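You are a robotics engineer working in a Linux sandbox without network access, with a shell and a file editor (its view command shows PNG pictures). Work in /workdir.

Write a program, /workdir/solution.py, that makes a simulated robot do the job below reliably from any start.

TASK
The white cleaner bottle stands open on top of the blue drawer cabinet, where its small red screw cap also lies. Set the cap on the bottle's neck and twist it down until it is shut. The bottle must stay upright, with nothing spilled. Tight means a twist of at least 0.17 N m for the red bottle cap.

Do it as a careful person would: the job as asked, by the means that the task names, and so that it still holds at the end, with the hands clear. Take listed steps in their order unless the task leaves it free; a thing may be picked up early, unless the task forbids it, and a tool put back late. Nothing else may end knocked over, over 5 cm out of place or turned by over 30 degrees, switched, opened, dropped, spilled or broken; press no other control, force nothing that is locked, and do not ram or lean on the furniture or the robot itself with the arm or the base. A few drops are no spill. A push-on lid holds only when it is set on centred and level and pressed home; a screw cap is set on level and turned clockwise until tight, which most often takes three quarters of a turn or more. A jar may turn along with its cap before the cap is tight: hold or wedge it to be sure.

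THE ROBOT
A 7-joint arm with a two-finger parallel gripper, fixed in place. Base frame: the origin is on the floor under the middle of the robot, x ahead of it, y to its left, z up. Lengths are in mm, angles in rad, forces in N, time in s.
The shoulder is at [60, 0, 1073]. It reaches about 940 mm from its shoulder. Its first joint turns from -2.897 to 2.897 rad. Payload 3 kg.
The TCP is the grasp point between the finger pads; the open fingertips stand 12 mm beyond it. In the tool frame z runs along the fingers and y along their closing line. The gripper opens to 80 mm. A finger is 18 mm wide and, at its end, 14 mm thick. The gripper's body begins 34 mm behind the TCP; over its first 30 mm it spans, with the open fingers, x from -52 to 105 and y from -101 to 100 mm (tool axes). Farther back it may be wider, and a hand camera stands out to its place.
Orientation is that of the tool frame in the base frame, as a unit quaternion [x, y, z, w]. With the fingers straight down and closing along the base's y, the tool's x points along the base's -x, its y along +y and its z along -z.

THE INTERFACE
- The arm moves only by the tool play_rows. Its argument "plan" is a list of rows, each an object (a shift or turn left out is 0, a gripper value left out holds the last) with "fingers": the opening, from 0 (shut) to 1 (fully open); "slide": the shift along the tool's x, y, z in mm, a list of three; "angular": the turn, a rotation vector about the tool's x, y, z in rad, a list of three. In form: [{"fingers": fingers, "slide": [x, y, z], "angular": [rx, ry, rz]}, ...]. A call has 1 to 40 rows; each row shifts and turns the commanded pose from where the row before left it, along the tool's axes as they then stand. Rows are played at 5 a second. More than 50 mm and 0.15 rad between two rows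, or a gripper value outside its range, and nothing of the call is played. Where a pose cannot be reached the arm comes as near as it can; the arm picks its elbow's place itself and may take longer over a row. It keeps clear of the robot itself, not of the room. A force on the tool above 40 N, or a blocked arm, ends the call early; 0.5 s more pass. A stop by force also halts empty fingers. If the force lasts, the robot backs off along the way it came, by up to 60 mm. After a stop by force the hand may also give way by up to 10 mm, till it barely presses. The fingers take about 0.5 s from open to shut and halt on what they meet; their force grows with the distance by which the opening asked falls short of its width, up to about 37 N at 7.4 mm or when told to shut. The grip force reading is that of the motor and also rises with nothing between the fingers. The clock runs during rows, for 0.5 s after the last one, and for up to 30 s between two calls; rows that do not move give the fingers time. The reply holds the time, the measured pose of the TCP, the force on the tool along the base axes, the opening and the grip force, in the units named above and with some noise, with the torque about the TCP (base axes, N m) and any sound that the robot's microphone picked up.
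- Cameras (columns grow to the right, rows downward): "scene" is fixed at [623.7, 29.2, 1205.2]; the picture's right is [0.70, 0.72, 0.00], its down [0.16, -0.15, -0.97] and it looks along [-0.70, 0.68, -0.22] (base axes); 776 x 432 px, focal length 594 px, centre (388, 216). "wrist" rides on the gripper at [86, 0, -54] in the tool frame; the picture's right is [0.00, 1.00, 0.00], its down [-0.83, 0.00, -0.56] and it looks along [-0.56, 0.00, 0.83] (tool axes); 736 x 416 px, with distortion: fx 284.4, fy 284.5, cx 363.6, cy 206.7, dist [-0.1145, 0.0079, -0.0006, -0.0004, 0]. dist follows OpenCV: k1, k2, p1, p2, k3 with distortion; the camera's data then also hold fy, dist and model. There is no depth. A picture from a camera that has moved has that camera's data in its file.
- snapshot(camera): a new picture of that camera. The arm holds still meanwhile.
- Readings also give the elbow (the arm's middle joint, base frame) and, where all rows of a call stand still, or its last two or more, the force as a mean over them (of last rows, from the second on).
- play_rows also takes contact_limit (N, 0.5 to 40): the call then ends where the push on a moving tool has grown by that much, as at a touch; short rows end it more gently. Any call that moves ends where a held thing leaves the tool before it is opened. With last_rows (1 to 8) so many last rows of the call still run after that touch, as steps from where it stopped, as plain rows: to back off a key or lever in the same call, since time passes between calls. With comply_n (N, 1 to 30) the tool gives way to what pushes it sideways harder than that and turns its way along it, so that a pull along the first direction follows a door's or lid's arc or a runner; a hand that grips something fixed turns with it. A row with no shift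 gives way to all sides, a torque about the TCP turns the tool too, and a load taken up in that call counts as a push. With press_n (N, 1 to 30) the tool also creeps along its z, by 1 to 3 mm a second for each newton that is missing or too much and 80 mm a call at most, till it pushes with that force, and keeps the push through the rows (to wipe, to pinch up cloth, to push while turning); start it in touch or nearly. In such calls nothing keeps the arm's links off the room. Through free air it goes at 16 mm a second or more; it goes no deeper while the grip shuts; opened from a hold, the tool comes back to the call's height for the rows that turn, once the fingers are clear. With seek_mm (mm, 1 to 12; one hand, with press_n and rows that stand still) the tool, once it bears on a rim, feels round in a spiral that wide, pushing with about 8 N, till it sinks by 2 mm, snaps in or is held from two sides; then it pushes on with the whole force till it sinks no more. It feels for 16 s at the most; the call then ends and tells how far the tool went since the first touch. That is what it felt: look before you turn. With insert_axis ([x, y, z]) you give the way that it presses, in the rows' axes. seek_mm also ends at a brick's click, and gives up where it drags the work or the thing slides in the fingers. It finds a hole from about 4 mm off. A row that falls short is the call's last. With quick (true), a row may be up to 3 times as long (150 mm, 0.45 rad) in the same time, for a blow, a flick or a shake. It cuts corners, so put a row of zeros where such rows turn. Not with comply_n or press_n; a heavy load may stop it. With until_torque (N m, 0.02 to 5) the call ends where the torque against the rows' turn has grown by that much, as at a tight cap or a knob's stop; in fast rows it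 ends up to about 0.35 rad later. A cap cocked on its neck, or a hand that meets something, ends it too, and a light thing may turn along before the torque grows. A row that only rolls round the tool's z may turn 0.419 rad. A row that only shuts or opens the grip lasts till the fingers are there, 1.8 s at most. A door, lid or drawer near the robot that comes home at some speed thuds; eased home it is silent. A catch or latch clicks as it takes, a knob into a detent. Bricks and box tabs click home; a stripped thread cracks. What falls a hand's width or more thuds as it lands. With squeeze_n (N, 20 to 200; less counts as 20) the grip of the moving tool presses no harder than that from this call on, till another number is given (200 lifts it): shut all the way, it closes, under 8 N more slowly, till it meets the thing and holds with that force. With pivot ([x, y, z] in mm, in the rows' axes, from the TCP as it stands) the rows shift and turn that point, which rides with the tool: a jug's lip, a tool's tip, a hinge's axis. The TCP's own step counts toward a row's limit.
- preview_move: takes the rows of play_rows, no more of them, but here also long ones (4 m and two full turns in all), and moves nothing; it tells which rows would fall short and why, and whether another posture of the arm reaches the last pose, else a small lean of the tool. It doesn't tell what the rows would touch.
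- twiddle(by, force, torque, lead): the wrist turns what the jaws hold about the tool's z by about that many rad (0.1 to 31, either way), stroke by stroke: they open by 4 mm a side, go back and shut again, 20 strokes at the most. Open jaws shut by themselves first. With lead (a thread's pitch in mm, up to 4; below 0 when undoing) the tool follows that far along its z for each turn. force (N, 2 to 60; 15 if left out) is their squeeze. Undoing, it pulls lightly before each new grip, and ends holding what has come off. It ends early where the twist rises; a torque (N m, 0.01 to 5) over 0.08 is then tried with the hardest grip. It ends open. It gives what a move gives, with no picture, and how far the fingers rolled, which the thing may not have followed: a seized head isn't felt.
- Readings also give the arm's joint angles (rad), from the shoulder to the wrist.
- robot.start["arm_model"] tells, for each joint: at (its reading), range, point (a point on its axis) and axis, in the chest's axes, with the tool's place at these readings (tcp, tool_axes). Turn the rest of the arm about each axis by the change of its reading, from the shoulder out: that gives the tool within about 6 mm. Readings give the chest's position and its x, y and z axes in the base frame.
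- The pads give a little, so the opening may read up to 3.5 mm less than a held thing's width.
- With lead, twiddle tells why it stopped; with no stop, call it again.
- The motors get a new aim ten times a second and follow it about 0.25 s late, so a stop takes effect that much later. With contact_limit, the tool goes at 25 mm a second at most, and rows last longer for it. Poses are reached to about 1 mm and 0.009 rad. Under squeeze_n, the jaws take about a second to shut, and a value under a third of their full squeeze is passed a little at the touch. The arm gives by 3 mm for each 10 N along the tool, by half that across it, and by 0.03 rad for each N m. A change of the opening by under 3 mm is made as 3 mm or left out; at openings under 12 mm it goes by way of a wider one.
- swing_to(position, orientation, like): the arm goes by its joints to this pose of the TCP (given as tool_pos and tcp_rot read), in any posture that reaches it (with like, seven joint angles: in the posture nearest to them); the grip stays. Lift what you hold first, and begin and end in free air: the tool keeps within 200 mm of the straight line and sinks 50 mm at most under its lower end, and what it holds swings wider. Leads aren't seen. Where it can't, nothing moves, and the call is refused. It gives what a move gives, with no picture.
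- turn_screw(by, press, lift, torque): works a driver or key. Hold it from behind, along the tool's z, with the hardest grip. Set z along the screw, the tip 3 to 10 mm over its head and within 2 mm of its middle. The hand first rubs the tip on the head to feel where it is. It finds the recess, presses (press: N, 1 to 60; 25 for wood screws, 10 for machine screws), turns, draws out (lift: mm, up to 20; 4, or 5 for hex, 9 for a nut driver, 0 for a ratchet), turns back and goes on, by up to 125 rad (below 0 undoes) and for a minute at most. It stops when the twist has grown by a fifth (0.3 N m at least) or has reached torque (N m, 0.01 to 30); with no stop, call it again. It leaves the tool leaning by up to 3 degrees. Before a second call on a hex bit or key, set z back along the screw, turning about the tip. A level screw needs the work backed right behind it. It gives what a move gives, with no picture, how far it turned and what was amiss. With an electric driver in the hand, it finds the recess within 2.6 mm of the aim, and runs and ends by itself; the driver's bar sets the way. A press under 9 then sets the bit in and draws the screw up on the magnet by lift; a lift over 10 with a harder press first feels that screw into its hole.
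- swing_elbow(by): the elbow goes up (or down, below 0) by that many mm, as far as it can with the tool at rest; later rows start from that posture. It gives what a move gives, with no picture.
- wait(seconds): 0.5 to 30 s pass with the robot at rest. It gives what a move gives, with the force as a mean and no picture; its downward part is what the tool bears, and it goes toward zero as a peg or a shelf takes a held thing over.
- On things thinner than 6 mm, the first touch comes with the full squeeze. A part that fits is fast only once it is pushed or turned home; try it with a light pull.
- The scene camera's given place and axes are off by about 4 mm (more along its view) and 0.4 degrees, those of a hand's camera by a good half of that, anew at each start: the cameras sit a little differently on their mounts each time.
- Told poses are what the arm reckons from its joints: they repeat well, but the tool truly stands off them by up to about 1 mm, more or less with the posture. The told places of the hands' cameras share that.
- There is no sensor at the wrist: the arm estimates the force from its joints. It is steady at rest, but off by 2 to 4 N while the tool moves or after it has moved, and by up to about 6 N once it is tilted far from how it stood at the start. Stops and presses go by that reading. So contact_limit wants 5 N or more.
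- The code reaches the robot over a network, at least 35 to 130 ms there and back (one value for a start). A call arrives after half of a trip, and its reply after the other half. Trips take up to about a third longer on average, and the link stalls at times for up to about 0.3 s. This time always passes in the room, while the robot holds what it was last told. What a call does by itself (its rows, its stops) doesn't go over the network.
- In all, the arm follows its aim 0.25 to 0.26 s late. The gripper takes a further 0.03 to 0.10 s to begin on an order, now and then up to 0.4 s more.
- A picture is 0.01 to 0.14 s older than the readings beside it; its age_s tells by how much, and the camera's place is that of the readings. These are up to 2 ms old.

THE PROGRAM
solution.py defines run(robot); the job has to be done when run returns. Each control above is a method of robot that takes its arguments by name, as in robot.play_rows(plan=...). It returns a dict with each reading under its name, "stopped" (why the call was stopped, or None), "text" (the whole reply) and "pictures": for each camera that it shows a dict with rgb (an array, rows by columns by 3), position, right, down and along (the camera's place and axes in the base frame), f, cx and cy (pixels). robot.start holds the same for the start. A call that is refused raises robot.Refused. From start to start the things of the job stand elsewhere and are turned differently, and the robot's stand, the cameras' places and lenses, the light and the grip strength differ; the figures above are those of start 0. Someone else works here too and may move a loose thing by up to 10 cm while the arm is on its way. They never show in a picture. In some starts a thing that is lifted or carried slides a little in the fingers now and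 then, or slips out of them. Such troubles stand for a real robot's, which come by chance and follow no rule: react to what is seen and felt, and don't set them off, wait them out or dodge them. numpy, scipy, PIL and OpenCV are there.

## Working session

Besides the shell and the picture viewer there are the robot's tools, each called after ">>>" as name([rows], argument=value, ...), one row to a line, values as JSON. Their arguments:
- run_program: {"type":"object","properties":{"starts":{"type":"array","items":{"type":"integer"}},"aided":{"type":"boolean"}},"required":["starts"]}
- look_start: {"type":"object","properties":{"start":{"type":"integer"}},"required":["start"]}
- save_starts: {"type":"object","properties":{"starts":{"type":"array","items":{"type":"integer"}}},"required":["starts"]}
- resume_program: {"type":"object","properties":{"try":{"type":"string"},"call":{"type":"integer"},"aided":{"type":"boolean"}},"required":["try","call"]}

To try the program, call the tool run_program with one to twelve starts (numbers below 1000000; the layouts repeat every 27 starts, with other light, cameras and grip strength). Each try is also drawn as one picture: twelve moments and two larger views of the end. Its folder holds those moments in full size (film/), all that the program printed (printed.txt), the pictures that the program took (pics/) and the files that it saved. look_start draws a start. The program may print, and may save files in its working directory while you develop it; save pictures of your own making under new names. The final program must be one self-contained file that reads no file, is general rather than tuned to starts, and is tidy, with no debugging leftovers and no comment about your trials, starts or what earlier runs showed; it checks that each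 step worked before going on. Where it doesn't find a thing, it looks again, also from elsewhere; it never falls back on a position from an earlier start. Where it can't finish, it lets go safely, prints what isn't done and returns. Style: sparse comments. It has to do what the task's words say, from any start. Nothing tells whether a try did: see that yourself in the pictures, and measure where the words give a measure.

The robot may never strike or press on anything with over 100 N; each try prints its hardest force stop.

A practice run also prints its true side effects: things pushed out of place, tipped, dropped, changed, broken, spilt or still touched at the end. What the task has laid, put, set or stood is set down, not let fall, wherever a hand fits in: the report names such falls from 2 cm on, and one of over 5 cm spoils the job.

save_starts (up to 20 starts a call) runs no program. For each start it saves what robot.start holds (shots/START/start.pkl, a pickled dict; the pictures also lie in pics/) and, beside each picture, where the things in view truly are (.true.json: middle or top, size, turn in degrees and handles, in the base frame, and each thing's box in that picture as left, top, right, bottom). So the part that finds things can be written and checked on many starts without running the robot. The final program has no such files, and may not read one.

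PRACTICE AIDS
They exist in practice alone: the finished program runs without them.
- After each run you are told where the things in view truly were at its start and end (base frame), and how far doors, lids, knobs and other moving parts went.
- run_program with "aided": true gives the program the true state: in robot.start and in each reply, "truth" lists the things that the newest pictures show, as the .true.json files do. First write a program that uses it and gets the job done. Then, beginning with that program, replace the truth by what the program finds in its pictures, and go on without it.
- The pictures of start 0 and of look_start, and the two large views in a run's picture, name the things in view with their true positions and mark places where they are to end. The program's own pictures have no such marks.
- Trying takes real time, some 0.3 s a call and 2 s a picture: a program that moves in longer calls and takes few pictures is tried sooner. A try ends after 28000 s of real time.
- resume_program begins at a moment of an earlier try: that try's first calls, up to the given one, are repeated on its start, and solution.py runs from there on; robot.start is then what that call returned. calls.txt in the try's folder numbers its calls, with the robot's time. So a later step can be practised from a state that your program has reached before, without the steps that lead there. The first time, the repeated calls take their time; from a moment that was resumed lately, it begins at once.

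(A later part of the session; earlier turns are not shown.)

View /workdir/dev/v.png

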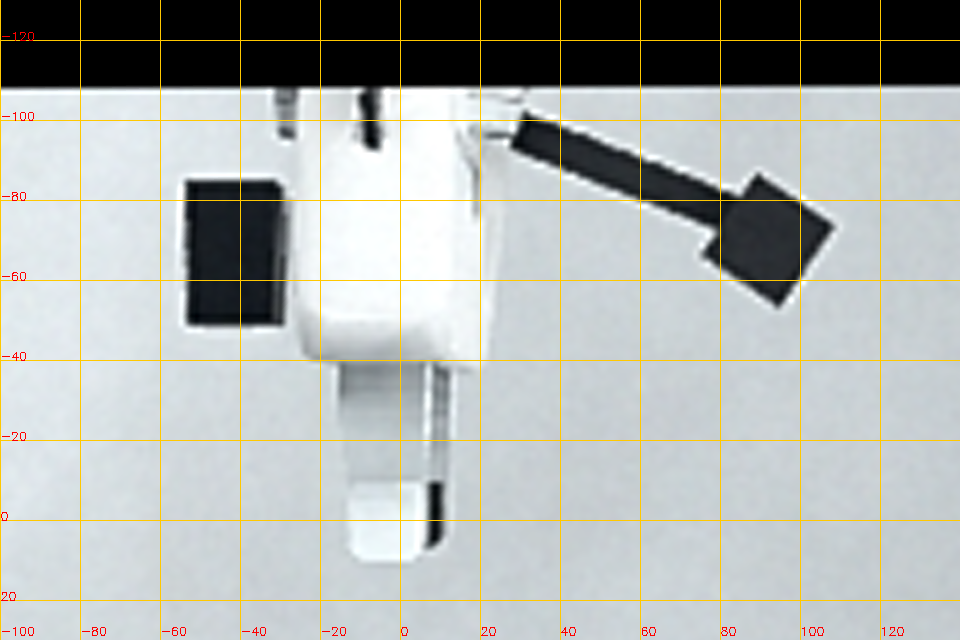

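```bash
cd /workdir; cat > dev/lib.py <<'E'
import numpy as np, cv2, pickle
from scipy.spatial.transform import Rotation as Rot

def down(yaw, tilt=0.0):
    x = np.array([np.cos(yaw), np.sin(yaw), 0]); z = np.array([0, 0, -1.0])
    return np.column_stack([x, np.cross(z, x), z]) @ Rot.from_rotvec([0, tilt, 0]).as_matrix()

class Arm:
    def __init__(s, robot):
        s.robot = robot; s.r = robot.start; s.n = 0; s.log = []
    @property
    def p(s): return np.array(s.r['tool_pos'], float)
    @property
    def R(s): return Rot.from_quat(s.r['tcp_rot']).as_matrix()
    def show(s, tag, full=False):
        r = s.r
        e = Rot.from_matrix(s.R).as_euler('ZYX', degrees=True).round(1)
        print(tag, 't', r['t'], 'p', r['tool_pos'], 'e', e, 'F', r['wrist_force'], 'T', r['wrist_torque'], 'gap', r['finger_gap'], r['finger_force'], 'q7', r['joint angles'][6], 'stop', r['stopped'])
        extra = [l for l in r['text'].split('\n') if not l.startswith(('t:', 'tool_pos', 'tcp_rot', 'wrist_', 'finger_', 'joint', 'elbow', 'chest'))]
        if extra: print('    ', extra)
        if full: print(r['text'], list(r.keys()), list(r.get('pictures', {})))
    def play(s, plan, **kw):
        s.r = s.robot.play_rows(plan=plan, **kw); return s.r
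    def rows(s, p, R, step=40, turn=0.13, fingers=None):
        p0, R0 = s.p, s.R
        rv = Rot.from_matrix(R0.T @ R).as_rotvec(); d = np.asarray(p) - p0
        n = int(max(1, np.ceil(np.linalg.norm(d) / step), np.ceil(np.linalg.norm(rv) / turn)))
        out = []
        for i in range(n):
            Ri = R0 @ Rot.from_rotvec(rv * i / n).as_matrix()
            row = {'slide': (Ri.T @ d / n).tolist(), 'angular': (rv / n).tolist()}
            if fingers is not None: row['fingers'] = fingers
            out.append(row)
        return out
    def go(s, p, R, step=40, turn=0.13, fingers=None, **kw):
        rows = s.rows(p, R, step, turn, fingers)
        for i in range(0, len(rows), 40): s.play(rows[i:i + 40], **kw)
        return s.r
    def snap(s, cam='wrist', tag=''):
        r = s.robot.snapshot(camera=cam)
        s.log.append((tag, cam, r['pictures'][cam], s.p, s.R, r.get('truth')))
        pickle.dump(s.log, open('log.pkl', 'wb'))
        return r
E
cat > dev/e1.py <<'E'
def run(robot):
    a = Arm(robot)
    print(robot.start.get('truth'))
    cap = np.array([261, 670.]); bot = np.array([71, 594.])
    Rg = down(np.radians(-60))
    a.go([*cap, 1050], down(np.radians(-120)), fingers=0.7); a.show('above', True)
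    a.go([*cap, 900], Rg); a.show('above'); a.snap(tag='cap900')
    a.go([*cap, 840], Rg); a.show('low'); a.snap(tag='cap840')
    a.go([*cap, 814], Rg, step=8); a.show('low'); a.snap(tag='cap814')
    a.play([{'fingers': 0}], squeeze_n=20); a.show('shut'); 
    a.r = robot.wait(seconds=0.5); a.show('shut'); a.snap(tag='shut')
    a.go([*cap, 1010], Rg); a.show('up'); a.snap(tag='held')
    Rb = down(np.radians(40))
    a.go([*bot, 1010], Rb); a.show('over'); a.snap(tag='over1010')
    a.go([*bot, 975], Rb, step=15); a.show('over'); a.snap(tag='over975')
    a.go([*bot, 968], Rb, step=15); a.show('over'); a.snap(tag='over968')
    a.r = robot.wait(seconds=0.5); a.show('rest')
    a.go([*bot, 945], Rb, step=2, contact_limit=6); a.show('touch'); a.snap(tag='touch'); a.snap('scene', 'touch')
    a.play([{}] * 8, press_n=15); a.show('press')
    for i in range(13):
        a.play([{'angular': [0, 0, 0.1]}] * 4, press_n=15, until_torque=0.25); a.show('turn%d' % i)
        if a.r['stopped'] or a.r['joint angles'][6] > 1.6: break
    print(a.snap(tag='turned').get('truth')); a.snap('scene', 'turned')
    a.play([{'fingers': 0.7}]); a.show('open')
    a.go(a.p + [0, 0, 60], a.R); a.show('up'); print(a.snap(tag='end').get('truth'))
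E
cat dev/lib.py dev/e1.py > solution.py
```

```text
(no output)
```

>>> run_program(starts=[0], aided=true)

```text
start 0: the program ran to its end; ended at 43 s after 38 calls; force stops 0; side effects: none; picture: runs/003_start0/film.png
truly, at the start (base frame, mm): cleaner bottle middle [71.0, 594.0, 874.0], turned -27.0 degrees; sponge middle [-140.0, 580.0, 736.0]
truly, at the end (base frame, mm): cleaner bottle middle [71.0, 595.0, 874.0], turned -28.0 degrees; red bottle cap middle [71.0, 595.0, 944.0], turned -129.0 degrees; blue wiping cloth middle [242.0, 482.0, 801.0], its own corners [[116.0, 360.0, 801.0], [355.0, 355.0, 802.0], [362.0, 597.0, 801.0], [123.0, 601.0, 801.0]], 100% lying open; sponge middle [-140.0, 580.0, 736.0]; tub lid middle [-140.0, 750.0, 776.0], turned 0.0 degrees; parts tub middle [-140.0, 750.0, 749.0], turned 0.0 degrees; steel dish middle [381.0, 770.0, 825.0], turned 0.0 degrees; blue ink pad middle [-265.0, 690.0, 726.0], turned 0.0 degrees
truly, parts that move: top cabinet drawer slides from 0 (shut) to 420 (open) mm: 0 at the start, 0 to 0 on the way, 0 at the end; middle cabinet drawer slides from 0 (shut) to 420 (open) mm: 0 at the start, 0 to 0 on the way, 0 at the end
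]], 'top_z': 752.0}, {'name': 'tub lid', 'centre': [-140.0, 750.0, 776.0], 'size': [96.0, 96.0, 10.0], 'yaw': 0.0, 'tilt': 0, 'foot_top_z': [771.0, 781.0]}, {'name': 'parts tub', 'centre': [-140.0, 750.0, 749.0], 'size': [88.0, 88.0, 57.0], 'yaw': 0.0, 'tilt': 0, 'foot_top_z': [720.0, 777.0]}, {'name': 'steel dish', 'centre': [381.0, 770.0, 825.0], 'size': [92.0, 90.0, 50.0], 'yaw': 0.0, 'tilt': 0, 'foot_top_z': [800.0, 850.0]}, {'name': 'blue ink pad', 'centre': [-265.0, 690.0, 726.0], 'size': [96.0, 60.0, 12.0], 'yaw': 0.0, 'tilt': 0, 'foot_top_z': [720.0, 732.0]}, {'name': 'label printer plug', 'centre': [-140.0, 925.0, 753.0], 'size': [36.0, 40.0, 43.0], 'yaw': 0.0, 'tilt': 0, 'foot_top_z': [731.0, 774.0]}, {'name': 'rubber stamp', 'centre': [-275.0, 790.0, 759.0], 'size': [62.0, 32.0, 78.0], 'yaw': 90.0, 'tilt': 0, 'foot_top_z': [720.0, 798.0]}]
open t 41.4 p [70.6, 595.9, 948.7] e [171.1  -0.  179.7] F [-1.0, -1.5, -0.1] T [0.27, 0.04, -0.1] gap 56.0 0.1 q7 1.927 stop None
     ['mean force: [-1.06, -1.59, 0.1]']
up t 42.4 p [71.1, 594.6, 1001.0] e [171.1  -0.  179.7] F [-0.7, -0.9, -1.0] T [0.16, -0.02, -0.16] gap 56.0 0.1 q7 1.871 stop None
[{'name': 'cleaner bottle', 'centre': [71.0, 595.0, 874.0], 'size': [56.0, 56.0, 148.0], 'yaw': -28.0, 'tilt': 0, 'foot_top_z': [800.0, 948.0]}, {'name': 'red bottle cap', 'centre': [71.0, 595.0, 944.0], 'size': [30.0, 30.0, 16.0], 'yaw': -129.0, 'tilt': 0, 'foot_top_z': [936.0, 952.0]}, {'name': 'blue wiping cloth', 'centre': [242.0, 482.0, 801.0], 'corners': [[362.0, 597.0, 801.0], [123.0, 601.0, 801.0], [116.0, 360.0, 801.0], [355.0, 355.0, 802.0]], 'top_z': 803.0, 'own_corners': [[116.0, 360.0, 801.0], [355.0, 355.0, 802.0], [362.0, 597.0, 801.0], [123.0, 601.0, 801.0]], 'lies_open': 1.0}, {'name': 'sponge', 'centre': [-140.0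, 580.0, 736.0], 'corners': [[-110.0, 625.0, 749.0], [-170.0, 625.0, 723.0], [-170.0, 535.0, 723.0], [-110.0, 535.0, 723.0]], 'top_z': 752.0}, {'name': 'tub lid', 'centre': [-140.0, 750.0, 776.0], 'size': [96.0, 96.0, 10.0], 'yaw': 0.0, 'tilt': 0, 'foot_top_z': [771.0, 781.0]}, {'name': 'parts tub', 'centre': [-140.0, 750.0, 749.0], 'size': [88.0, 88.0, 57.0], 'yaw': 0.0, 'tilt': 0, 'foot_top_z': [720.0, 777.0]}, {'name': 'steel dish', 'centre': [381.0, 770.0, 825.0], 'size': [92.0, 90.0, 50.0], 'yaw': 0.0, 'tilt': 0, 'foot_top_z': [800.0, 850.0]}, {'name': 'blue ink pad', 'centre': [-265.0, 690.0, 726.0], 'size': [96.0, 60.0, 12.0], 'yaw': 0.0, 'tilt': 0, 'foot_top_z': [720.0, 732.0]}]
```

```bash
cd /workdir; ls runs/003_start0 runs/003_start0/pics | head -70 | tr '\n' ' '; cut -c1-260 runs/003_start0/printed.txt | grep -v "^\[{"
```

```text
runs/003_start0: calls.txt film film.png log.pkl pics printed.txt solution.py  runs/003_start0/pics: 000_scene.json 000_scene.png 000_wrist.json 000_wrist.png 003_wrist.json 003_wrist.png 006_wrist.json 006_wrist.png 008_wrist.json 008_wrist.png 012_wrist.json 012_wrist.png 014_wrist.json 014_wrist.png 017_wrist.json 017_wrist.png 019_wrist.json 019_wrist.png 021_wrist.json 021_wrist.png 025_wrist.json 025_wrist.png 026_scene.json 026_scene.png 041_wrist.json 041_wrist.png 042_scene.json 042_scene.png 045_wrist.json 045_wrist.png above t 2.5 p [260.9, 669.8, 1049.2] e [-1.198e+02  1.000e-01 -1.799e+02] F [-1.5, -0.6, 0.1] T [0.22, -0.15, -0.25] gap 56.0 0.0 q7 0.52 stop None
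t: 2.5
tool_pos: [260.9, 669.8, 1049.2]
tcp_rot: [-0.501, 0.865, 0.0, 0.001]
wrist_force: [-1.5, -0.6, 0.1]
wrist_torque: [0.22, -0.15, -0.25]
finger_gap: 56.0
finger_force: 0.0
joint angles: [0.618, 0.689, 0.927, 1.408, -0.555, 1.314, 0.52]
elbow: [217.1, 192.0, 1284.9]
joints allow a turn about the tool's z of: [1.745, -4.363]
chest position: [-0.0, 0.3, 1073.1]
chest axes: [[1.0, -0.0001, 0.0], [0.0001, 1.0, 0.0], [0.0, 0.0, 1.0]] ['stopped', 'text', 't', 'tool_pos', 'tcp_rot', 'wrist_force', 'wrist_torque', 'finger_gap', 'finger_force', 'joint angles', 'elbow', "joints allow a turn about the tool's z of", 'chest pos
above t 4.9 p [260.7, 669.7, 900.2] e [-5.970e+01 -1.000e-01  1.799e+02] F [-0.9, 0.0, -1.6] T [0.27, -0.07, -0.09] gap 56.0 0.0 q7 -0.387 stop None
low t 6.0 p [261.0, 670.5, 839.9] e [ -60.4   -0.3 -180. ] F [-0.2, 0.0, -0.7] T [-0.1, -0.05, 0.02] gap 56.0 0.1 q7 -0.356 stop None
low t 7.5 p [261.4, 670.1, 814.3] e [-60.    0.3 179.8] F [-0.6, 0.0, -1.7] T [0.15, -0.02, -0.14] gap 56.0 0.1 q7 -0.361 stop None
shut t 9.6 p [261.3, 670.0, 813.6] e [-60.    0.4 179.8] F [-0.4, -0.6, -1.4] T [0.22, 0.01, -0.12] gap 29.0 18.5 q7 -0.361 stop None
     ['mean force: [-0.46, -0.25, -1.49]']
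shut t 10.7 p [261.3, 670.0, 813.6] e [-60.    0.4 179.8] F [-0.3, -0.6, -1.4] T [0.21, 0.01, -0.13] gap 29.0 18.3 q7 -0.361 stop None
     ['mean force: [-0.36, -0.54, -1.38]']
up t 12.4 p [259.9, 669.7, 1011.0] e [-6.000e+01  1.000e-01 -1.799e+02] F [-0.4, 1.6, -1.3] T [0.05, 0.03, -0.1] gap 29.0 19.0 q7 -0.433 stop None
over t 16.0 p [70.5, 593.8, 1008.7] e [3.980e+01 1.000e-01 1.799e+02] F [-0.3, -0.5, -0.7] T [0.15, 0.06, -0.17] gap 29.0 18.7 q7 -1.714 stop None
over t 17.3 p [71.4, 594.0, 974.3] e [ 40.2  -0.3 179.9] F [-0.2, -0.2, -0.7] T [-0.01, 0.01, -0.12] gap 29.0 18.7 q7 -1.702 stop None
over t 18.2 p [71.3, 594.4, 968.6] e [3.980e+01 1.000e-01 1.799e+02] F [-0.9, 0.0, -1.0] T [0.13, -0.05, -0.01] gap 29.0 18.5 q7 -1.688 stop None
rest t 19.4 p [71.5, 594.4, 968.7] e [3.980e+01 1.000e-01 1.799e+02] F [-0.7, -0.1, -1.1] T [0.13, -0.05, -0.01] gap 29.0 18.4 q7 -1.688 stop None
     ['mean force: [-0.72, -0.07, -1.07]']
touch t 22.1 p [71.4, 594.9, 951.5] e [ 39.8   0.2 179.8] F [0.9, -0.6, 0.6] T [0.02, 0.01, -0.07] gap 29.0 18.9 q7 -1.679 stop stopped in row 10: the force on the tool changed by as much as was asked; the commanded pose now lies on the row's line, as far alon
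     ["stopped in row 10: the force on the tool changed by as much as was asked; the commanded pose now lies on the row's line, as far along as the tool got"]
press t 24.5 p [71.1, 594.6, 951.5] e [ 4.01e+01 -1.00e-01  1.80e+02] F [1.5, -0.4, 14.5] T [-0.18, -0.09, -0.07] gap 29.0 18.4 q7 -1.684 stop None
     ['mean force: [1.65, -1.81, 14.16]']
turn0 t 25.9 p [71.2, 595.2, 951.2] e [ 17.4   0.  179.9] F [2.2, -3.0, 14.5] T [-0.17, 0.14, -0.03] gap 29.0 18.4 q7 -1.318 stop None
turn1 t 27.3 p [70.9, 595.0, 950.9] e [-5.700e+00  1.000e-01  1.799e+02] F [0.8, -1.7, 14.9] T [-0.13, 0.26, -0.03] gap 29.0 18.7 q7 -0.951 stop None
turn2 t 28.7 p [70.8, 595.0, 950.7] e [-2.840e+01  1.000e-01  1.799e+02] F [0.6, -2.6, 15.5] T [-0.13, 0.09, 0.05] gap 29.0 18.7 q7 -0.593 stop None
turn3 t 30.1 p [70.7, 594.9, 950.4] e [-51.2   0.3 179.9] F [-1.2, -3.3, 14.8] T [0.01, -0.09, -0.1] gap 29.0 18.7 q7 -0.239 stop None
turn4 t 31.5 p [70.9, 595.3, 950.5] e [-7.420e+01  1.000e-01  1.799e+02] F [-1.1, -3.7, 14.1] T [0.15, 0.04, -0.08] gap 29.0 18.5 q7 0.119 stop None
turn5 t 33.3 p [70.7, 595.3, 950.2] e [-97.2   0.2 180. ] F [-1.3, -3.0, 15.4] T [-0.09, 0.03, 0.04] gap 29.0 18.6 q7 0.476 stop None
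turn6 t 34.7 p [70.3, 595.0, 949.6] e [-120.1    0.4  180. ] F [1.5, -1.3, 15.5] T [-0.16, 0.1, -0.06] gap 29.0 19.2 q7 0.834 stop None
turn7 t 36.9 p [70.2, 595.2, 949.4] e [-143.3    0.5  179.8] F [-0.4, -2.6, 15.4] T [-0.25, -0.05, 0.03] gap 29.0 19.0 q7 1.203 stop None
turn8 t 38.3 p [70.9, 596.4, 949.1] e [-165.9    0.   179.8] F [-0.4, -2.9, 16.3] T [0.07, -0.18, 0.05] gap 29.0 18.8 q7 1.557 stop None
turn9 t 39.7 p [70.5, 596.0, 948.7] e [1.712e+02 1.000e-01 1.796e+02] F [-1.0, -3.2, 15.6] T [0.21, 0.01, -0.07] gap 29.0 18.8 q7 1.929 stop None
open t 41.4 p [70.6, 595.9, 948.7] e [171.1  -0.  179.7] F [-1.0, -1.5, -0.1] T [0.27, 0.04, -0.1] gap 56.0 0.1 q7 1.927 stop None
     ['mean force: [-1.06, -1.59, 0.1]']
up t 42.4 p [71.1, 594.6, 1001.0] e [171.1  -0.  179.7] F [-0.7, -0.9, -1.0] T [0.16, -0.02, -0.16] gap 56.0 0.1 q7 1.871 stop None
```

View /workdir/runs/003_start0/film.png

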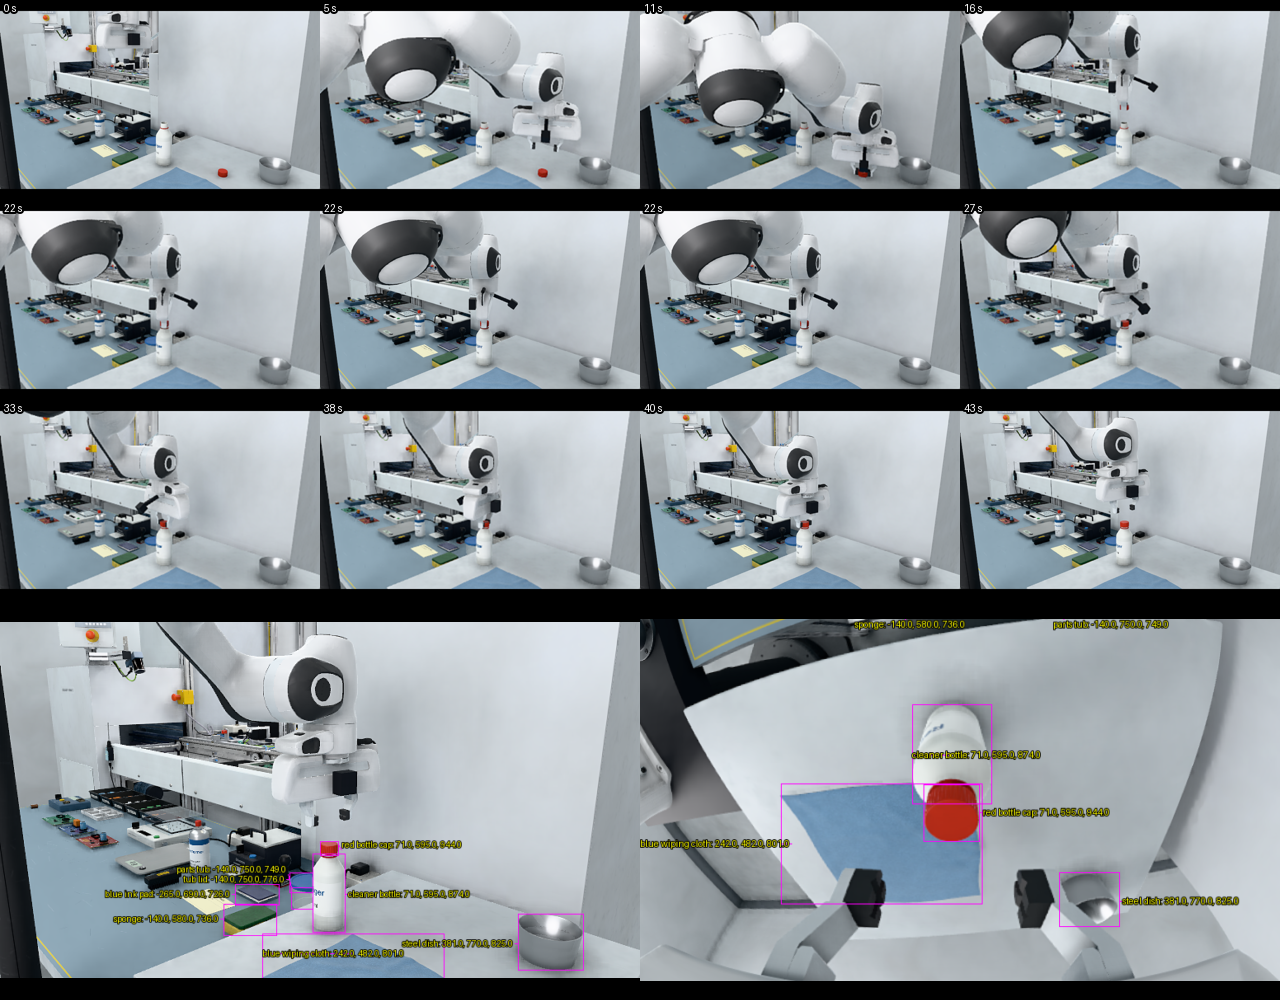

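```bash
cd /workdir; cut -c1-150 runs/003_start0/calls.txt | tail -26; cat > dev/e2.py <<'E'
def tr(a, tag):
    t = {x['name']: x for x in a.snap(tag=tag).get('truth')}
    print('   TRUTH', [(n[:7], t[n]['centre'], t[n]['yaw'], t[n]['tilt']) for n in ('cleaner bottle', 'red bottle cap') if n in t])
def run(robot):
    a = Arm(robot); a.show('start')
    bot = np.array([71, 595.])
    for k in range(2):
        a.go([*bot, 950], a.R, fingers=0.55)
        a.play([{'angular': [0, 0, -0.4]}] * 10); a.show('back')
        a.go([*bot, 949.5], down(np.arctan2(a.R[1,0], a.R[0,0])))
        a.play([{'fingers': 0}], squeeze_n=40); a.show('shut')
        a.play([{}] * 8, press_n=20); a.show('press')
        for i in range(10):
            a.play([{'angular': [0, 0, 0.1]}] * 4, press_n=20, until_torque=0.25); a.show('turn%d' % i); tr(a, 't')
            if a.r['stopped']: break
        st = a.r['stopped']
        a.play([{'fingers': 0.55}]); a.show('open')
        if st: break
    a.go(a.p + [0, 0, 60], a.R); a.show('up'); tr(a, 'end'); a.snap('scene', 'end')
E
cat dev/lib.py dev/e2.py > solution.py
```

```text
13 16.0 s play_rows
14 16.1 s snapshot
15 17.3 s play_rows
16 17.4 s snapshot
17 18.2 s play_rows
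18 18.3 s snapshot
19 19.4 s wait
20 22.1 s play_rows
21 22.2 s snapshot
22 22.3 s snapshot
23 24.5 s play_rows
24 25.9 s play_rows
25 27.3 s play_rows
26 28.7 s play_rows
27 30.1 s play_rows
28 31.5 s play_rows
29 33.3 s play_rows
30 34.7 s play_rows
31 36.9 s play_rows
32 38.3 s play_rows
33 39.7 s play_rows
34 39.8 s snapshot
35 39.9 s snapshot
36 41.4 s play_rows
37 42.4 s play_rows
38 42.5 s snapshot
```

>>> resume_program(try="003_start0", call=38, aided=true)

```text
start 0: the program ran to its end; ended at 80 s after 37 calls; force stops 0; side effects: none; picture: runs/004_start0/film.png
truly, at the start (base frame, mm): cleaner bottle middle [71.0, 594.0, 874.0], turned -27.0 degrees; sponge middle [-140.0, 580.0, 736.0]
truly, at the end (base frame, mm): cleaner bottle middle [73.0, 598.0, 874.0], turned 113.0 degrees; red bottle cap middle [73.0, 598.0, 944.0], turned -17.0 degrees; blue wiping cloth middle [242.0, 482.0, 801.0], its own corners [[116.0, 360.0, 801.0], [355.0, 355.0, 802.0], [362.0, 597.0, 801.0], [123.0, 601.0, 801.0]], 100% lying open; sponge middle [-140.0, 580.0, 736.0]; tub lid middle [-140.0, 750.0, 776.0], turned 0.0 degrees; parts tub middle [-140.0, 750.0, 749.0], turned 0.0 degrees; steel dish middle [381.0, 770.0, 825.0], turned 0.0 degrees; blue ink pad middle [-265.0, 690.0, 726.0], turned 0.0 degrees
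truly, parts that move: top cabinet drawer slides from 0 (shut) to 420 (open) mm: 0 at the start, 0 to 0 on the way, 0 at the end; middle cabinet drawer slides from 0 (shut) to 420 (open) mm: 0 at the start, 0 to 0 on the way, 0 at the end
.0, 597.0, 944.0], 94.0, 0)]
turn6 t 61.3 p [70.2, 596.9, 948.6] e [-119.7    0.2  179.9] F [0.0, -2.3, 20.9] T [0.01, 0.26, 0.03] gap 28.8 37.1 q7 0.785 stop None
   TRUTH [('cleaner', [71.0, 597.0, 874.0], -159.0, 0), ('red bot', [71.0, 597.0, 944.0], 71.0, 0)]
turn7 t 63.2 p [70.0, 597.6, 948.6] e [-142.9    0.3  179.9] F [0.1, -0.7, 20.9] T [-0.1, 0.26, 0.1] gap 28.8 36.5 q7 1.157 stop None
   TRUTH [('cleaner', [71.0, 598.0, 874.0], 177.0, 0), ('red bot', [71.0, 598.0, 944.0], 48.0, 0)]
turn8 t 64.8 p [70.5, 597.7, 948.6] e [-165.9    0.3  179.8] F [0.2, -2.3, 18.1] T [0.12, 0.19, 0.03] gap 28.8 36.7 q7 1.529 stop None
   TRUTH [('cleaner', [71.0, 598.0, 874.0], 154.0, 0), ('red bot', [71.0, 598.0, 944.0], 25.0, 0)]
turn9 t 66.7 p [70.8, 597.7, 948.7] e [171.3   0.2 179.8] F [-0.7, -1.9, 20.6] T [0.34, 0.16, -0.01] gap 28.8 37.1 q7 1.899 stop None
   TRUTH [('cleaner', [71.0, 598.0, 874.0], 132.0, 0), ('red bot', [71.0, 598.0, 944.0], 2.0, 0)]
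open t 68.2 p [70.8, 597.5, 948.7] e [171.2   0.2 179.9] F [-0.3, -1.1, -0.8] T [0.17, 0.12, -0.13] gap 43.7 0.1 q7 1.899 stop None
     ['mean force: [-0.34, -1.33, -0.49]']
back t 71.7 p [71.5, 592.6, 939.4] e [ 4.060e+01 -1.000e-01  1.796e+02] F [-0.6, 1.0, -0.3] T [-0.1, -0.02, -0.06] gap 43.7 0.1 q7 -1.751 stop None
shut t 73.5 p [70.8, 595.1, 949.2] e [  40.3   -0.  -179.9] F [0.7, 1.2, -1.3] T [-0.01, 0.1, -0.01] gap 28.8 36.7 q7 -1.752 stop None
     ['mean force: [0.62, 1.2, -1.28]']
press t 75.7 p [69.9, 596.3, 948.7] e [ 40.3  -0.2 179.9] F [1.6, -2.4, 21.5] T [-0.3, 0.0, -0.05] gap 28.8 36.4 q7 -1.752 stop None
     ['mean force: [1.38, -1.56, 18.22]']
turn0 t 77.3 p [70.9, 596.9, 948.9] e [ 21.2   0.  179.9] F [0.9, 0.4, 0.8] T [0.04, 0.11, -0.08] gap 28.8 37.4 q7 -1.456 stop stopped in row 4: the torque grew by the amount asked; the commanded pose is now the measured one
     ['stopped in row 4: the torque grew by the amount asked; the commanded pose is now the measured one']
   TRUTH [('cleaner', [73.0, 598.0, 874.0], 113.0, 0), ('red bot', [73.0, 598.0, 944.0], -17.0, 0)]
open t 78.5 p [70.8, 596.9, 948.9] e [ 2.120e+01 -1.000e-01  1.799e+02] F [0.3, 0.0, -0.5] T [0.01, 0.15, -0.12] gap 43.7 0.0 q7 -1.456 stop None
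     ['mean force: [0.47, 0.04, -0.32]']
up t 79.5 p [71.0, 596.6, 1008.5] e [ 2.11e+01 -1.00e-01  1.80e+02] F [-0.7, -0.1, -1.3] T [0.05, -0.07, -0.02] gap 43.7 0.1 q7 -1.504 stop None
   TRUTH [('cleaner', [73.0, 598.0, 874.0], 113.0, 0), ('red bot', [73.0, 598.0, 944.0], -17.0, 0)]
```

```bash
cd /workdir; cut -c1-200 runs/004_start0/printed.txt | head -24
```

```text
start t 42.5 p [70.8, 594.8, 1001.0] e [171.2  -0.  179.7] F [-1.0, -0.8, -0.8] T [0.15, -0.03, -0.16] gap 56.0 0.0 q7 1.871 stop None
     ['taken']
back t 46.1 p [71.0, 594.4, 950.4] e [ 4.060e+01 -1.000e-01 -1.798e+02] F [-0.1, 0.0, -0.9] T [0.05, 0.3, -0.08] gap 42.8 0.2 q7 -1.726 stop None
shut t 47.9 p [70.9, 595.3, 949.1] e [ 4.020e+01 -1.000e-01  1.796e+02] F [-0.2, -0.2, -0.7] T [0.07, 0.05, -0.05] gap 28.8 37.3 q7 -1.721 stop None
     ['mean force: [-0.33, -0.2, -0.58]']
press t 50.1 p [70.9, 595.7, 949.0] e [ 40.3  -0.2 179.6] F [0.5, -3.6, 19.2] T [-0.14, 0.02, -0.03] gap 28.8 36.9 q7 -1.723 stop None
     ['mean force: [0.81, -3.54, 17.89]']
turn0 t 51.5 p [70.4, 596.0, 949.0] e [ 17.6  -0.2 179.7] F [1.0, -2.6, 19.0] T [-0.11, 0.15, -0.02] gap 28.8 37.0 q7 -1.361 stop None
   TRUTH [('cleaner', [71.0, 596.0, 874.0], -30.0, 0), ('red bot', [71.0, 596.0, 944.0], -152.0, 0)]
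turn1 t 53.0 p [70.1, 596.5, 948.8] e [ -5.2  -0.2 179.8] F [2.1, -3.3, 21.1] T [-0.23, 0.16, -0.01] gap 28.8 36.7 q7 -1.0 stop None
   TRUTH [('cleaner', [70.0, 597.0, 874.0], -46.0, 0), ('red bot', [70.0, 597.0, 944.0], -175.0, 0)]
turn2 t 55.3 p [70.9, 596.4, 948.6] e [-28.4  -0.  179.9] F [1.9, -3.2, 22.6] T [-0.44, 0.13, 0.08] gap 28.8 36.4 q7 -0.644 stop None
   TRUTH [('cleaner', [71.0, 596.0, 874.0], -69.0, 0), ('red bot', [71.0, 596.0, 944.0], 162.0, 0)]
turn3 t 56.8 p [70.3, 597.0, 948.5] e [-51.1   0.2 179.8] F [0.1, -1.5, 18.1] T [-0.19, 0.11, 0.19] gap 28.8 36.7 q7 -0.29 stop None
   TRUTH [('cleaner', [71.0, 597.0, 874.0], -92.0, 0), ('red bot', [71.0, 597.0, 944.0], 139.0, 0)]
turn4 t 58.3 p [70.0, 597.3, 948.5] e [-74.2   0.  179.8] F [-2.6, -1.6, 19.3] T [-0.07, 0.08, 0.02] gap 28.8 36.8 q7 0.068 stop None
   TRUTH [('cleaner', [70.0, 597.0, 874.0], -114.0, 0), ('red bot', [70.0, 597.0, 944.0], 116.0, 0)]
turn5 t 59.8 p [69.6, 597.1, 948.7] e [-9.690e+01  1.000e-01  1.799e+02] F [0.0, -0.6, 19.9] T [-0.01, 0.28, 0.08] gap 28.8 37.3 q7 0.424 stop None
   TRUTH [('cleaner', [70.0, 597.0, 874.0], -137.0, 0), ('red bot', [70.0, 597.0, 944.0], 94.0, 0)]
turn6 t 61.3 p [70.2, 596.9, 948.6] e [-119.7    0.2  179.9] F [0.0, -2.3, 20.9] T [0.01, 0.26, 0.03] gap 28.8 37.1 q7 0.785 stop None
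   TRUTH [('cleaner', [71.0, 597.0, 874.0], -159.0, 0), ('red bot', [71.0, 597.0, 944.0], 71.0, 0)]
turn7 t 63.2 p [70.0, 597.6, 948.6] e [-142.9    0.3  179.9] F [0.1, -0.7, 20.9] T [-0.1, 0.26, 0.1] gap 28.8 36.5 q7 1.157 stop None
   TRUTH [('cleaner', [71.0, 598.0, 874.0], 177.0, 0), ('red bot', [71.0, 598.0, 944.0], 48.0, 0)]
turn8 t 64.8 p [70.5, 597.7, 948.6] e [-165.9    0.3  179.8] F [0.2, -2.3, 18.1] T [0.12, 0.19, 0.03] gap 28.8 36.7 q7 1.529 stop None
```

```bash
cd /workdir; tail -3 runs/004_start0/calls.txt; cat > dev/e3.py <<'E'
def tr(a):
    t = {x['name']: x for x in a.robot.snapshot(camera='wrist').get('truth')}
    b, c = t['cleaner bottle'], t['red bottle cap']
    return b['centre'], b['yaw'], c['centre'][2], (c['yaw'] - b['yaw'] + 180) % 360 - 180
def yaw(a): return np.arctan2(a.R[1, 0], a.R[0, 0])
def run(robot):
    a = Arm(robot)
    for F in (0, 10, 20, 30):
        bot = np.array(tr(a)[0][:2])
        a.go([*bot, 952], down(np.radians(30)), fingers=0.55)
        a.go([*bot, 949.5], down(np.radians(30)))
        kw = {}
        if F:
            a.play([{'fingers': 0}], squeeze_n=200); kw = dict(press_n=F)
            a.play([{}] * 8, **kw)
        print('F', F, a.r['wrist_force'], a.r['wrist_torque'], a.r['finger_force'], tr(a))
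        T = []
        for i in range(8):
            a.play([{'angular': [0, 0, 0.05]}] * 3, **kw); T.append(a.r['wrist_torque'][2])
        print('  Tz', T, np.mean(T).round(3), a.r['wrist_force'], a.r['tool_pos'], tr(a))
        for th in (0.05, 0.1, 0.15, 0.2, 0.25, 0.3, 0.35):
            if F: a.play([{}] * 3, **kw)
            y0 = yaw(a); t0 = a.r['wrist_torque'][2]
            a.play([{'angular': [0, 0, 0.03]}] * 10, until_torque=th, **kw)
            print('   th', th, 'turned', round((y0 - yaw(a) + 1) % (2 * np.pi) - 1, 3), t0, a.r['wrist_torque'][2], a.r['wrist_force'][2], (a.r['stopped'] or '')[:40])
        print('  ', tr(a))
        if F:
            a.play([{}] * 6, press_n=1); a.show('unload')
            a.play([{'fingers': 0.55}])
    a.go(a.p + [0, 0, 60], a.R); a.show('up')
E
cat dev/lib.py dev/e3.py > solution.py
```

```text
73 79.5 s play_rows
74 79.5 s snapshot
75 79.7 s snapshot
```

>>> resume_program(try="004_start0", call=75, aided=true)

```text
start 0: the program ran to its end; ended at 191 s after 118 calls; force stops 0; side effects: none; picture: runs/005_start0/film.png
truly, at the start (base frame, mm): cleaner bottle middle [71.0, 594.0, 874.0], turned -27.0 degrees; sponge middle [-140.0, 580.0, 736.0]
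truly, at the end (base frame, mm): cleaner bottle middle [74.0, 599.0, 874.0], turned 112.0 degrees; red bottle cap middle [74.0, 599.0, 944.0], turned -18.0 degrees; blue wiping cloth middle [242.0, 482.0, 801.0], its own corners [[116.0, 360.0, 801.0], [355.0, 355.0, 802.0], [362.0, 597.0, 801.0], [123.0, 601.0, 801.0]], 100% lying open; sponge middle [-140.0, 580.0, 736.0]; tub lid middle [-140.0, 750.0, 776.0], turned 0.0 degrees; parts tub middle [-140.0, 750.0, 749.0], turned 0.0 degrees; steel dish middle [381.0, 770.0, 825.0], turned 0.0 degrees; blue ink pad middle [-265.0, 690.0, 726.0], turned 0.0 degrees; label printer plug middle [-140.0, 925.0, 753.0], turned 0.0 degrees; rubber stamp middle [-275.0, 790.0, 759.0], turned 90.0 degrees; label printer cord middle [-208.0, 876.0, 733.0]
 0.0 10.0 
   th 0.15 turned 0.0 -0.03 -0.02 9.4 
   th 0.2 turned 0.0 -0.04 -0.05 9.6 
   th 0.25 turned 0.0 -0.05 -0.05 9.8 
   th 0.3 turned 0.0 -0.04 -0.04 10.0 
   th 0.35 turned 0.0 -0.04 -0.05 9.8 
   ([74.0, 599.0, 874.0], 111.0, 944.0, -129.0)
unload t 141.2 p [73.1, 599.5, 950.9] e [ 1.209e+02 -1.000e-01 -1.798e+02] F [-0.9, 0.2, 6.6] T [0.0, 0.12, -0.04] gap 28.8 37.2 q7 2.08 stop None
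     ["out of reach, approached as far as the arm can: row 1 (row 1: the arm would meet the robot's body; short by 0.0 mm and 0.0 rad)"]
F 20 [0.3, -0.7, -1.5] [0.01, 0.12, -0.03] 37.0 ([74.0, 599.0, 874.0], 111.0, 944.0, -129.0)
  Tz [-0.02, -0.03, -0.03, -0.03, -0.04, -0.03, -0.03, -0.03] -0.03 [0.3, -0.6, -1.7] [73.1, 599.5, 950.9] ([74.0, 599.0, 874.0], 111.0, 944.0, -129.0)
   th 0.05 turned 0.0 -0.03 -0.03 -1.6 
   th 0.1 turned 0.0 -0.03 -0.03 -1.7 
   th 0.15 turned 0.0 -0.03 -0.03 -1.6 
   th 0.2 turned 0.0 -0.03 -0.03 -1.7 
   th 0.25 turned 0.0 -0.03 -0.03 -1.6 
   th 0.3 turned 0.0 -0.04 -0.03 -1.5 
   th 0.35 turned 0.0 -0.04 -0.03 -1.5 
   ([74.0, 599.0, 874.0], 111.0, 944.0, -129.0)
unload t 165.5 p [73.1, 599.5, 950.9] e [ 120.9   -0.2 -179.9] F [0.3, -0.7, -1.7] T [-0.02, 0.13, -0.03] gap 28.8 36.7 q7 2.08 stop None
     ["out of reach, approached as far as the arm can: row 1 (row 1: the arm would meet the robot's body; short by 0.0 mm and 0.0 rad)"]
F 30 [0.3, -0.7, -1.6] [-0.02, 0.14, -0.03] 37.2 ([74.0, 599.0, 874.0], 111.0, 944.0, -129.0)
  Tz [-0.04, -0.03, -0.03, -0.03, -0.03, -0.03, -0.03, -0.03] -0.031 [0.4, -0.8, -1.6] [73.1, 599.5, 950.8] ([74.0, 599.0, 874.0], 111.0, 944.0, -129.0)
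   th 0.05 turned 0.0 -0.03 -0.03 -1.6 
   th 0.1 turned 0.0 -0.03 -0.03 -1.5 
   th 0.15 turned 0.0 -0.03 -0.04 -1.6 
   th 0.2 turned 0.0 -0.03 -0.03 -1.6 
   th 0.25 turned 0.0 -0.03 -0.03 -1.6 
   th 0.3 turned 0.0 -0.03 -0.02 -1.6 
   th 0.35 turned 0.0 -0.03 -0.03 -1.5 
   ([74.0, 599.0, 874.0], 112.0, 944.0, -130.0)
unload t 188.7 p [73.1, 599.5, 950.8] e [ 120.9   -0.2 -179.9] F [0.3, -0.7, -1.6] T [-0.02, 0.15, -0.03] gap 28.8 36.8 q7 2.08 stop None
     ["out of reach, approached as far as the arm can: row 1 (row 1: the arm would meet the robot's body; short by 0.0 mm and 0.0 rad)"]
up t 190.6 p [73.1, 599.5, 950.9] e [ 120.9   -0.2 -179.9] F [0.4, -0.6, -1.6] T [-0.03, 0.16, -0.03] gap 43.7 0.0 q7 2.08 stop None
     ["out of reach, approached as far as the arm can: row 1 (row 1: the arm would meet the robot's body; short by 30.0 mm and 0.0 rad)"]
```

```bash
cd /workdir; cut -c1-200 runs/005_start0/printed.txt | head -13; python3 - <<'E'
s=open('/workdir/dev/e3.py').read()
s=s.replace("""        a.go([*bot, 952], down(np.radians(30)), fingers=0.55)
""","""        a.play([{'fingers': 0.55}])
        while a.r['joint angles'][6] > -0.5: a.play([{'angular': [0, 0, -0.3]}] * 4)
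        a.go([*bot, 952], down(np.radians(30)), fingers=0.55)
""").replace("for F in (0, 10, 20, 30)","for F in (10, 20, 30)")
open('/workdir/dev/e3.py','w').write(s)
E
cat dev/lib.py dev/e3.py > solution.py
```

```text
F 0 [0.0, 0.2, -1.1] [0.0, 0.02, 0.03] 0.1 ([73.0, 598.0, 874.0], 113.0, 944.0, -130.0)
  Tz [-0.12, -0.02, -0.05, 0.13, 0.01, -0.15, -0.07, -0.04] -0.039 [0.0, 1.4, 0.1] [73.5, 598.1, 949.3] ([73.0, 598.0, 874.0], 113.0, 944.0, -130.0)
   th 0.05 turned 0.241 -0.04 0.02 -1.1 stopped in row 9: the torque grew by the
   th 0.1 turned 0.234 0.02 -0.09 -1.3 stopped in row 10: the torque grew by th
   th 0.15 turned 0.304 -0.09 -0.11 -1.5 
   th 0.2 turned 0.297 -0.11 -0.01 -1.5 
   th 0.25 turned 0.298 -0.01 -0.15 -1.2 
   th 0.3 turned 0.304 -0.15 -0.01 -1.0 
   th 0.35 turned 0.297 -0.01 -0.06 -0.8 
   ([73.0, 598.0, 874.0], 113.0, 944.0, -130.0)
F 10 [-3.0, -2.7, 12.4] [-0.09, 0.09, -0.12] 37.0 ([74.0, 598.0, 874.0], 113.0, 944.0, -130.0)
  Tz [-0.09, -0.1, -0.11, -0.11, -0.11, -0.11, -0.11, -0.11] -0.106 [-1.8, -2.3, 8.6] [72.7, 599.3, 951.0] ([73.0, 598.0, 874.0], 112.0, 944.0, -130.0)
   th 0.05 turned 0.007 -0.08 -0.01 -1.2 stopped in row 2: the torque grew by the
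```

>>> resume_program(try="004_start0", call=75, aided=true)

```text
start 0: the program ran to its end; ended at 217 s after 103 calls; force stops 0; side effects: none; picture: runs/006_start0/film.png
truly, at the start (base frame, mm): cleaner bottle middle [71.0, 594.0, 874.0], turned -27.0 degrees; sponge middle [-140.0, 580.0, 736.0]
truly, at the end (base frame, mm): cleaner bottle middle [71.0, 615.0, 874.0], turned 50.0 degrees; red bottle cap middle [71.0, 615.0, 944.0], turned -85.0 degrees; blue wiping cloth middle [242.0, 482.0, 801.0], its own corners [[116.0, 360.0, 801.0], [355.0, 355.0, 802.0], [362.0, 597.0, 801.0], [123.0, 601.0, 801.0]], 100% lying open; tub lid middle [-140.0, 750.0, 776.0], turned 0.0 degrees; sponge middle [-140.0, 580.0, 736.0]; parts tub middle [-140.0, 750.0, 749.0], turned 0.0 degrees; steel dish middle [381.0, 770.0, 825.0], turned 0.0 degrees; blue ink pad middle [-265.0, 690.0, 726.0], turned 0.0 degrees; label printer plug middle [-140.0, 925.0, 753.0], turned 0.0 degrees
the torque grew by the
   th 0.1 turned 0.016 -0.1 -0.01 -1.2 stopped in row 3: the torque grew by the
   th 0.15 turned 0.297 0.01 -0.07 9.7 
   th 0.2 turned 0.124 -0.1 0.0 -0.2 stopped in row 5: the torque grew by the
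   th 0.25 turned 0.296 0.0 0.05 9.4 
   th 0.3 turned 0.297 0.03 0.02 9.7 
   th 0.35 turned 0.299 0.0 0.04 8.3 
   ([74.0, 603.0, 874.0], -33.0, 944.0, -130.0)
unload t 122.5 p [73.8, 601.1, 950.0] e [-116.     0.3 -180. ] F [-0.5, 0.0, 0.8] T [0.02, -0.03, 0.05] gap 28.6 36.6 q7 0.686 stop None
     ['mean force: [-0.37, 0.21, 2.15]']
F 20 [1.9, -4.6, 19.8] [-0.26, 0.05, 0.0] 37.0 ([74.0, 602.0, 874.0], -33.0, 944.0, -130.0)
  Tz [0.09, 0.08, 0.11, 0.09, 0.12, 0.2, 0.18, 0.11] 0.122 [-0.5, -2.5, 18.9] [72.3, 603.0, 949.5] ([73.0, 603.0, 874.0], -101.0, 944.0, -130.0)
   th 0.05 turned 0.003 0.0 -0.04 0.3 stopped in row 2: the torque grew by the
   th 0.1 turned 0.023 -0.1 -0.04 1.0 stopped in row 3: the torque grew by the
   th 0.15 turned 0.218 -0.06 -0.08 0.7 stopped in row 9: the torque grew by the
   th 0.2 turned 0.268 -0.1 0.07 1.0 stopped in row 10: the torque grew by th
   th 0.25 turned 0.099 -0.04 -0.02 -0.1 stopped in row 5: the torque grew by the
   th 0.3 turned 0.295 -0.11 -0.03 20.0 
   th 0.35 turned 0.303 -0.07 0.02 19.6 
   ([69.0, 613.0, 874.0], -171.0, 944.0, -129.0)
unload t 169.7 p [67.5, 611.1, 949.3] e [-107.8    1.5  179.9] F [0.6, -0.6, 2.4] T [-0.09, -0.02, -0.05] gap 28.8 37.2 q7 0.555 stop None
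     ['mean force: [1.13, 0.03, 3.61]']
F 30 [1.1, -5.2, 29.5] [-0.14, -0.07, -0.04] 37.2 ([67.0, 610.0, 874.0], -171.0, 944.0, -130.0)
  Tz [0.08, 0.16, 0.26, 0.17, 0.08, 0.27, 0.15, 0.06] 0.154 [0.0, 1.0, 28.2] [65.7, 612.5, 949.1] ([66.0, 613.0, 874.0], 126.0, 944.0, -135.0)
   th 0.05 turned 0.008 0.0 0.08 2.0 stopped in row 2: the torque grew by the
   th 0.1 turned 0.096 0.05 -0.02 4.4 stopped in row 5: the torque grew by the
   th 0.15 turned 0.006 -0.01 0.01 5.0 stopped in row 2: the torque grew by the
   th 0.2 turned 0.296 0.09 0.14 31.6 
   th 0.25 turned 0.301 0.07 0.0 29.6 
   th 0.3 turned 0.299 -0.02 0.02 29.3 
   th 0.35 turned 0.294 0.07 0.13 31.5 
   ([66.0, 621.0, 874.0], 51.0, 943.0, -135.0)
unload t 215.1 p [63.7, 616.7, 948.9] e [-113.3    0.9  179.7] F [1.3, 0.8, 0.3] T [-0.02, 0.21, -0.18] gap 28.4 36.8 q7 0.627 stop None
     ['mean force: [1.89, 1.53, 5.25]']
up t 217.2 p [64.1, 616.9, 1009.2] e [-113.3    0.9  179.6] F [-0.1, -1.7, -0.5] T [0.14, 0.01, -0.08] gap 44.5 0.0 q7 0.574 stop None
```

```bash
cd /workdir; cut -c1-200 runs/006_start0/printed.txt
```

```text
F 10 [-0.3, -3.1, 10.5] [-0.14, -0.1, -0.01] 36.7 ([73.0, 598.0, 874.0], 113.0, 944.0, -130.0)
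  Tz [0.06, -0.1, 0.01, 0.06, -0.01, 0.06, 0.03, -0.04] 0.009 [-1.2, -1.0, 8.8] [73.0, 599.2, 949.9] ([73.0, 600.0, 874.0], 44.0, 944.0, -130.0)
   th 0.05 turned 0.011 -0.05 0.0 -2.2 stopped in row 2: the torque grew by the
   th 0.1 turned 0.016 -0.1 -0.01 -1.2 stopped in row 3: the torque grew by the
   th 0.15 turned 0.297 0.01 -0.07 9.7 
   th 0.2 turned 0.124 -0.1 0.0 -0.2 stopped in row 5: the torque grew by the
   th 0.25 turned 0.296 0.0 0.05 9.4 
   th 0.3 turned 0.297 0.03 0.02 9.7 
   th 0.35 turned 0.299 0.0 0.04 8.3 
   ([74.0, 603.0, 874.0], -33.0, 944.0, -130.0)
unload t 122.5 p [73.8, 601.1, 950.0] e [-116.     0.3 -180. ] F [-0.5, 0.0, 0.8] T [0.02, -0.03, 0.05] gap 28.6 36.6 q7 0.686 stop None
     ['mean force: [-0.37, 0.21, 2.15]']
F 20 [1.9, -4.6, 19.8] [-0.26, 0.05, 0.0] 37.0 ([74.0, 602.0, 874.0], -33.0, 944.0, -130.0)
  Tz [0.09, 0.08, 0.11, 0.09, 0.12, 0.2, 0.18, 0.11] 0.122 [-0.5, -2.5, 18.9] [72.3, 603.0, 949.5] ([73.0, 603.0, 874.0], -101.0, 944.0, -130.0)
   th 0.05 turned 0.003 0.0 -0.04 0.3 stopped in row 2: the torque grew by the
   th 0.1 turned 0.023 -0.1 -0.04 1.0 stopped in row 3: the torque grew by the
   th 0.15 turned 0.218 -0.06 -0.08 0.7 stopped in row 9: the torque grew by the
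   th 0.2 turned 0.268 -0.1 0.07 1.0 stopped in row 10: the torque grew by th
   th 0.25 turned 0.099 -0.04 -0.02 -0.1 stopped in row 5: the torque grew by the
   th 0.3 turned 0.295 -0.11 -0.03 20.0 
   th 0.35 turned 0.303 -0.07 0.02 19.6 
   ([69.0, 613.0, 874.0], -171.0, 944.0, -129.0)
unload t 169.7 p [67.5, 611.1, 949.3] e [-107.8    1.5  179.9] F [0.6, -0.6, 2.4] T [-0.09, -0.02, -0.05] gap 28.8 37.2 q7 0.555 stop None
     ['mean force: [1.13, 0.03, 3.61]']
F 30 [1.1, -5.2, 29.5] [-0.14, -0.07, -0.04] 37.2 ([67.0, 610.0, 874.0], -171.0, 944.0, -130.0)
  Tz [0.08, 0.16, 0.26, 0.17, 0.08, 0.27, 0.15, 0.06] 0.154 [0.0, 1.0, 28.2] [65.7, 612.5, 949.1] ([66.0, 613.0, 874.0], 126.0, 944.0, -135.0)
   th 0.05 turned 0.008 0.0 0.08 2.0 stopped in row 2: the torque grew by the
   th 0.1 turned 0.096 0.05 -0.02 4.4 stopped in row 5: the torque grew by the
   th 0.15 turned 0.006 -0.01 0.01 5.0 stopped in row 2: the torque grew by the
   th 0.2 turned 0.296 0.09 0.14 31.6 
   th 0.25 turned 0.301 0.07 0.0 29.6 
   th 0.3 turned 0.299 -0.02 0.02 29.3 
   th 0.35 turned 0.294 0.07 0.13 31.5 
   ([66.0, 621.0, 874.0], 51.0, 943.0, -135.0)
unload t 215.1 p [63.7, 616.7, 948.9] e [-113.3    0.9  179.7] F [1.3, 0.8, 0.3] T [-0.02, 0.21, -0.18] gap 28.4 36.8 q7 0.627 stop None
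     ['mean force: [1.89, 1.53, 5.25]']
up t 217.2 p [64.1, 616.9, 1009.2] e [-113.3    0.9  179.6] F [-0.1, -1.7, -0.5] T [0.14, 0.01, -0.08] gap 44.5 0.0 q7 0.574 stop None
```

```bash
cd /workdir; cat > dev/e4.py <<'E'
def tr(a):
    t = {x['name']: x for x in a.robot.snapshot(camera='wrist').get('truth')}
    b, c = t['cleaner bottle'], t['red bottle cap']
    return b['centre'][:2], b['yaw'], b['tilt'], (c['yaw'] - b['yaw'] + 180) % 360 - 180
def yaw(a): return np.arctan2(a.R[1, 0], a.R[0, 0])
def run(robot):
    a = Arm(robot); first = True
    for F in (10, 10, 15, 20, 25, 30, 30, 33, 36, 36):
        bot = np.array(tr(a)[0])
        if first: a.go([*bot, 960], a.R, fingers=0.55); first = False
        while a.r['joint angles'][6] > -0.3: a.play([{'angular': [0, 0, -0.3]}] * 4)
        a.go([*bot, 950], down(yaw(a))); a.go([*bot, 949.5], down(yaw(a)))
        a.play([{'fingers': 0}], squeeze_n=200)
        a.play([{}] * 8, press_n=min(F, 30))
        if F <= 30: a.play([{'angular': [0, 0, 0.05]}] * 12, press_n=F)
        else:
            a.play([{'angular': [0, 0, 0.05]}] * 4, press_n=30)
            a.play([{'slide': [0, 0, (F - a.r['wrist_force'][2]) * 0.25]}] * 2 + [{'angular': [0, 0, 0.05]}] * 8)
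        st = a.r['stopped']
        T = [a.r['wrist_torque'][2]]; Fv = np.array(a.r['wrist_force']); z = a.p[2]
        for w in (0.5, 1):
            a.r = robot.wait(seconds=w); T.append(a.r['wrist_torque'][2])
        t = tr(a)
        a.play([{'fingers': 0.55}]); T0 = [a.r['wrist_torque'][2]]; F0 = np.array(a.r['wrist_force']); z0 = a.p[2]
        a.r = robot.wait(seconds=0.5); T0.append(a.r['wrist_torque'][2])
        print('F', F, 'force', (Fv - F0).round(1), 'read', Fv, 'T', (np.array(T) - np.mean(T0)).round(3), T0, 'z', z, z0, t, st and st[:50])
        a.play([{'slide': [0, 0, -F * 0.5 - 3]}]); print('     z after lift', a.p[2])
    a.go(a.p + [0, 0, 60], a.R)
E
cat dev/lib.py dev/e4.py > solution.py
```

```text
(no output)
```

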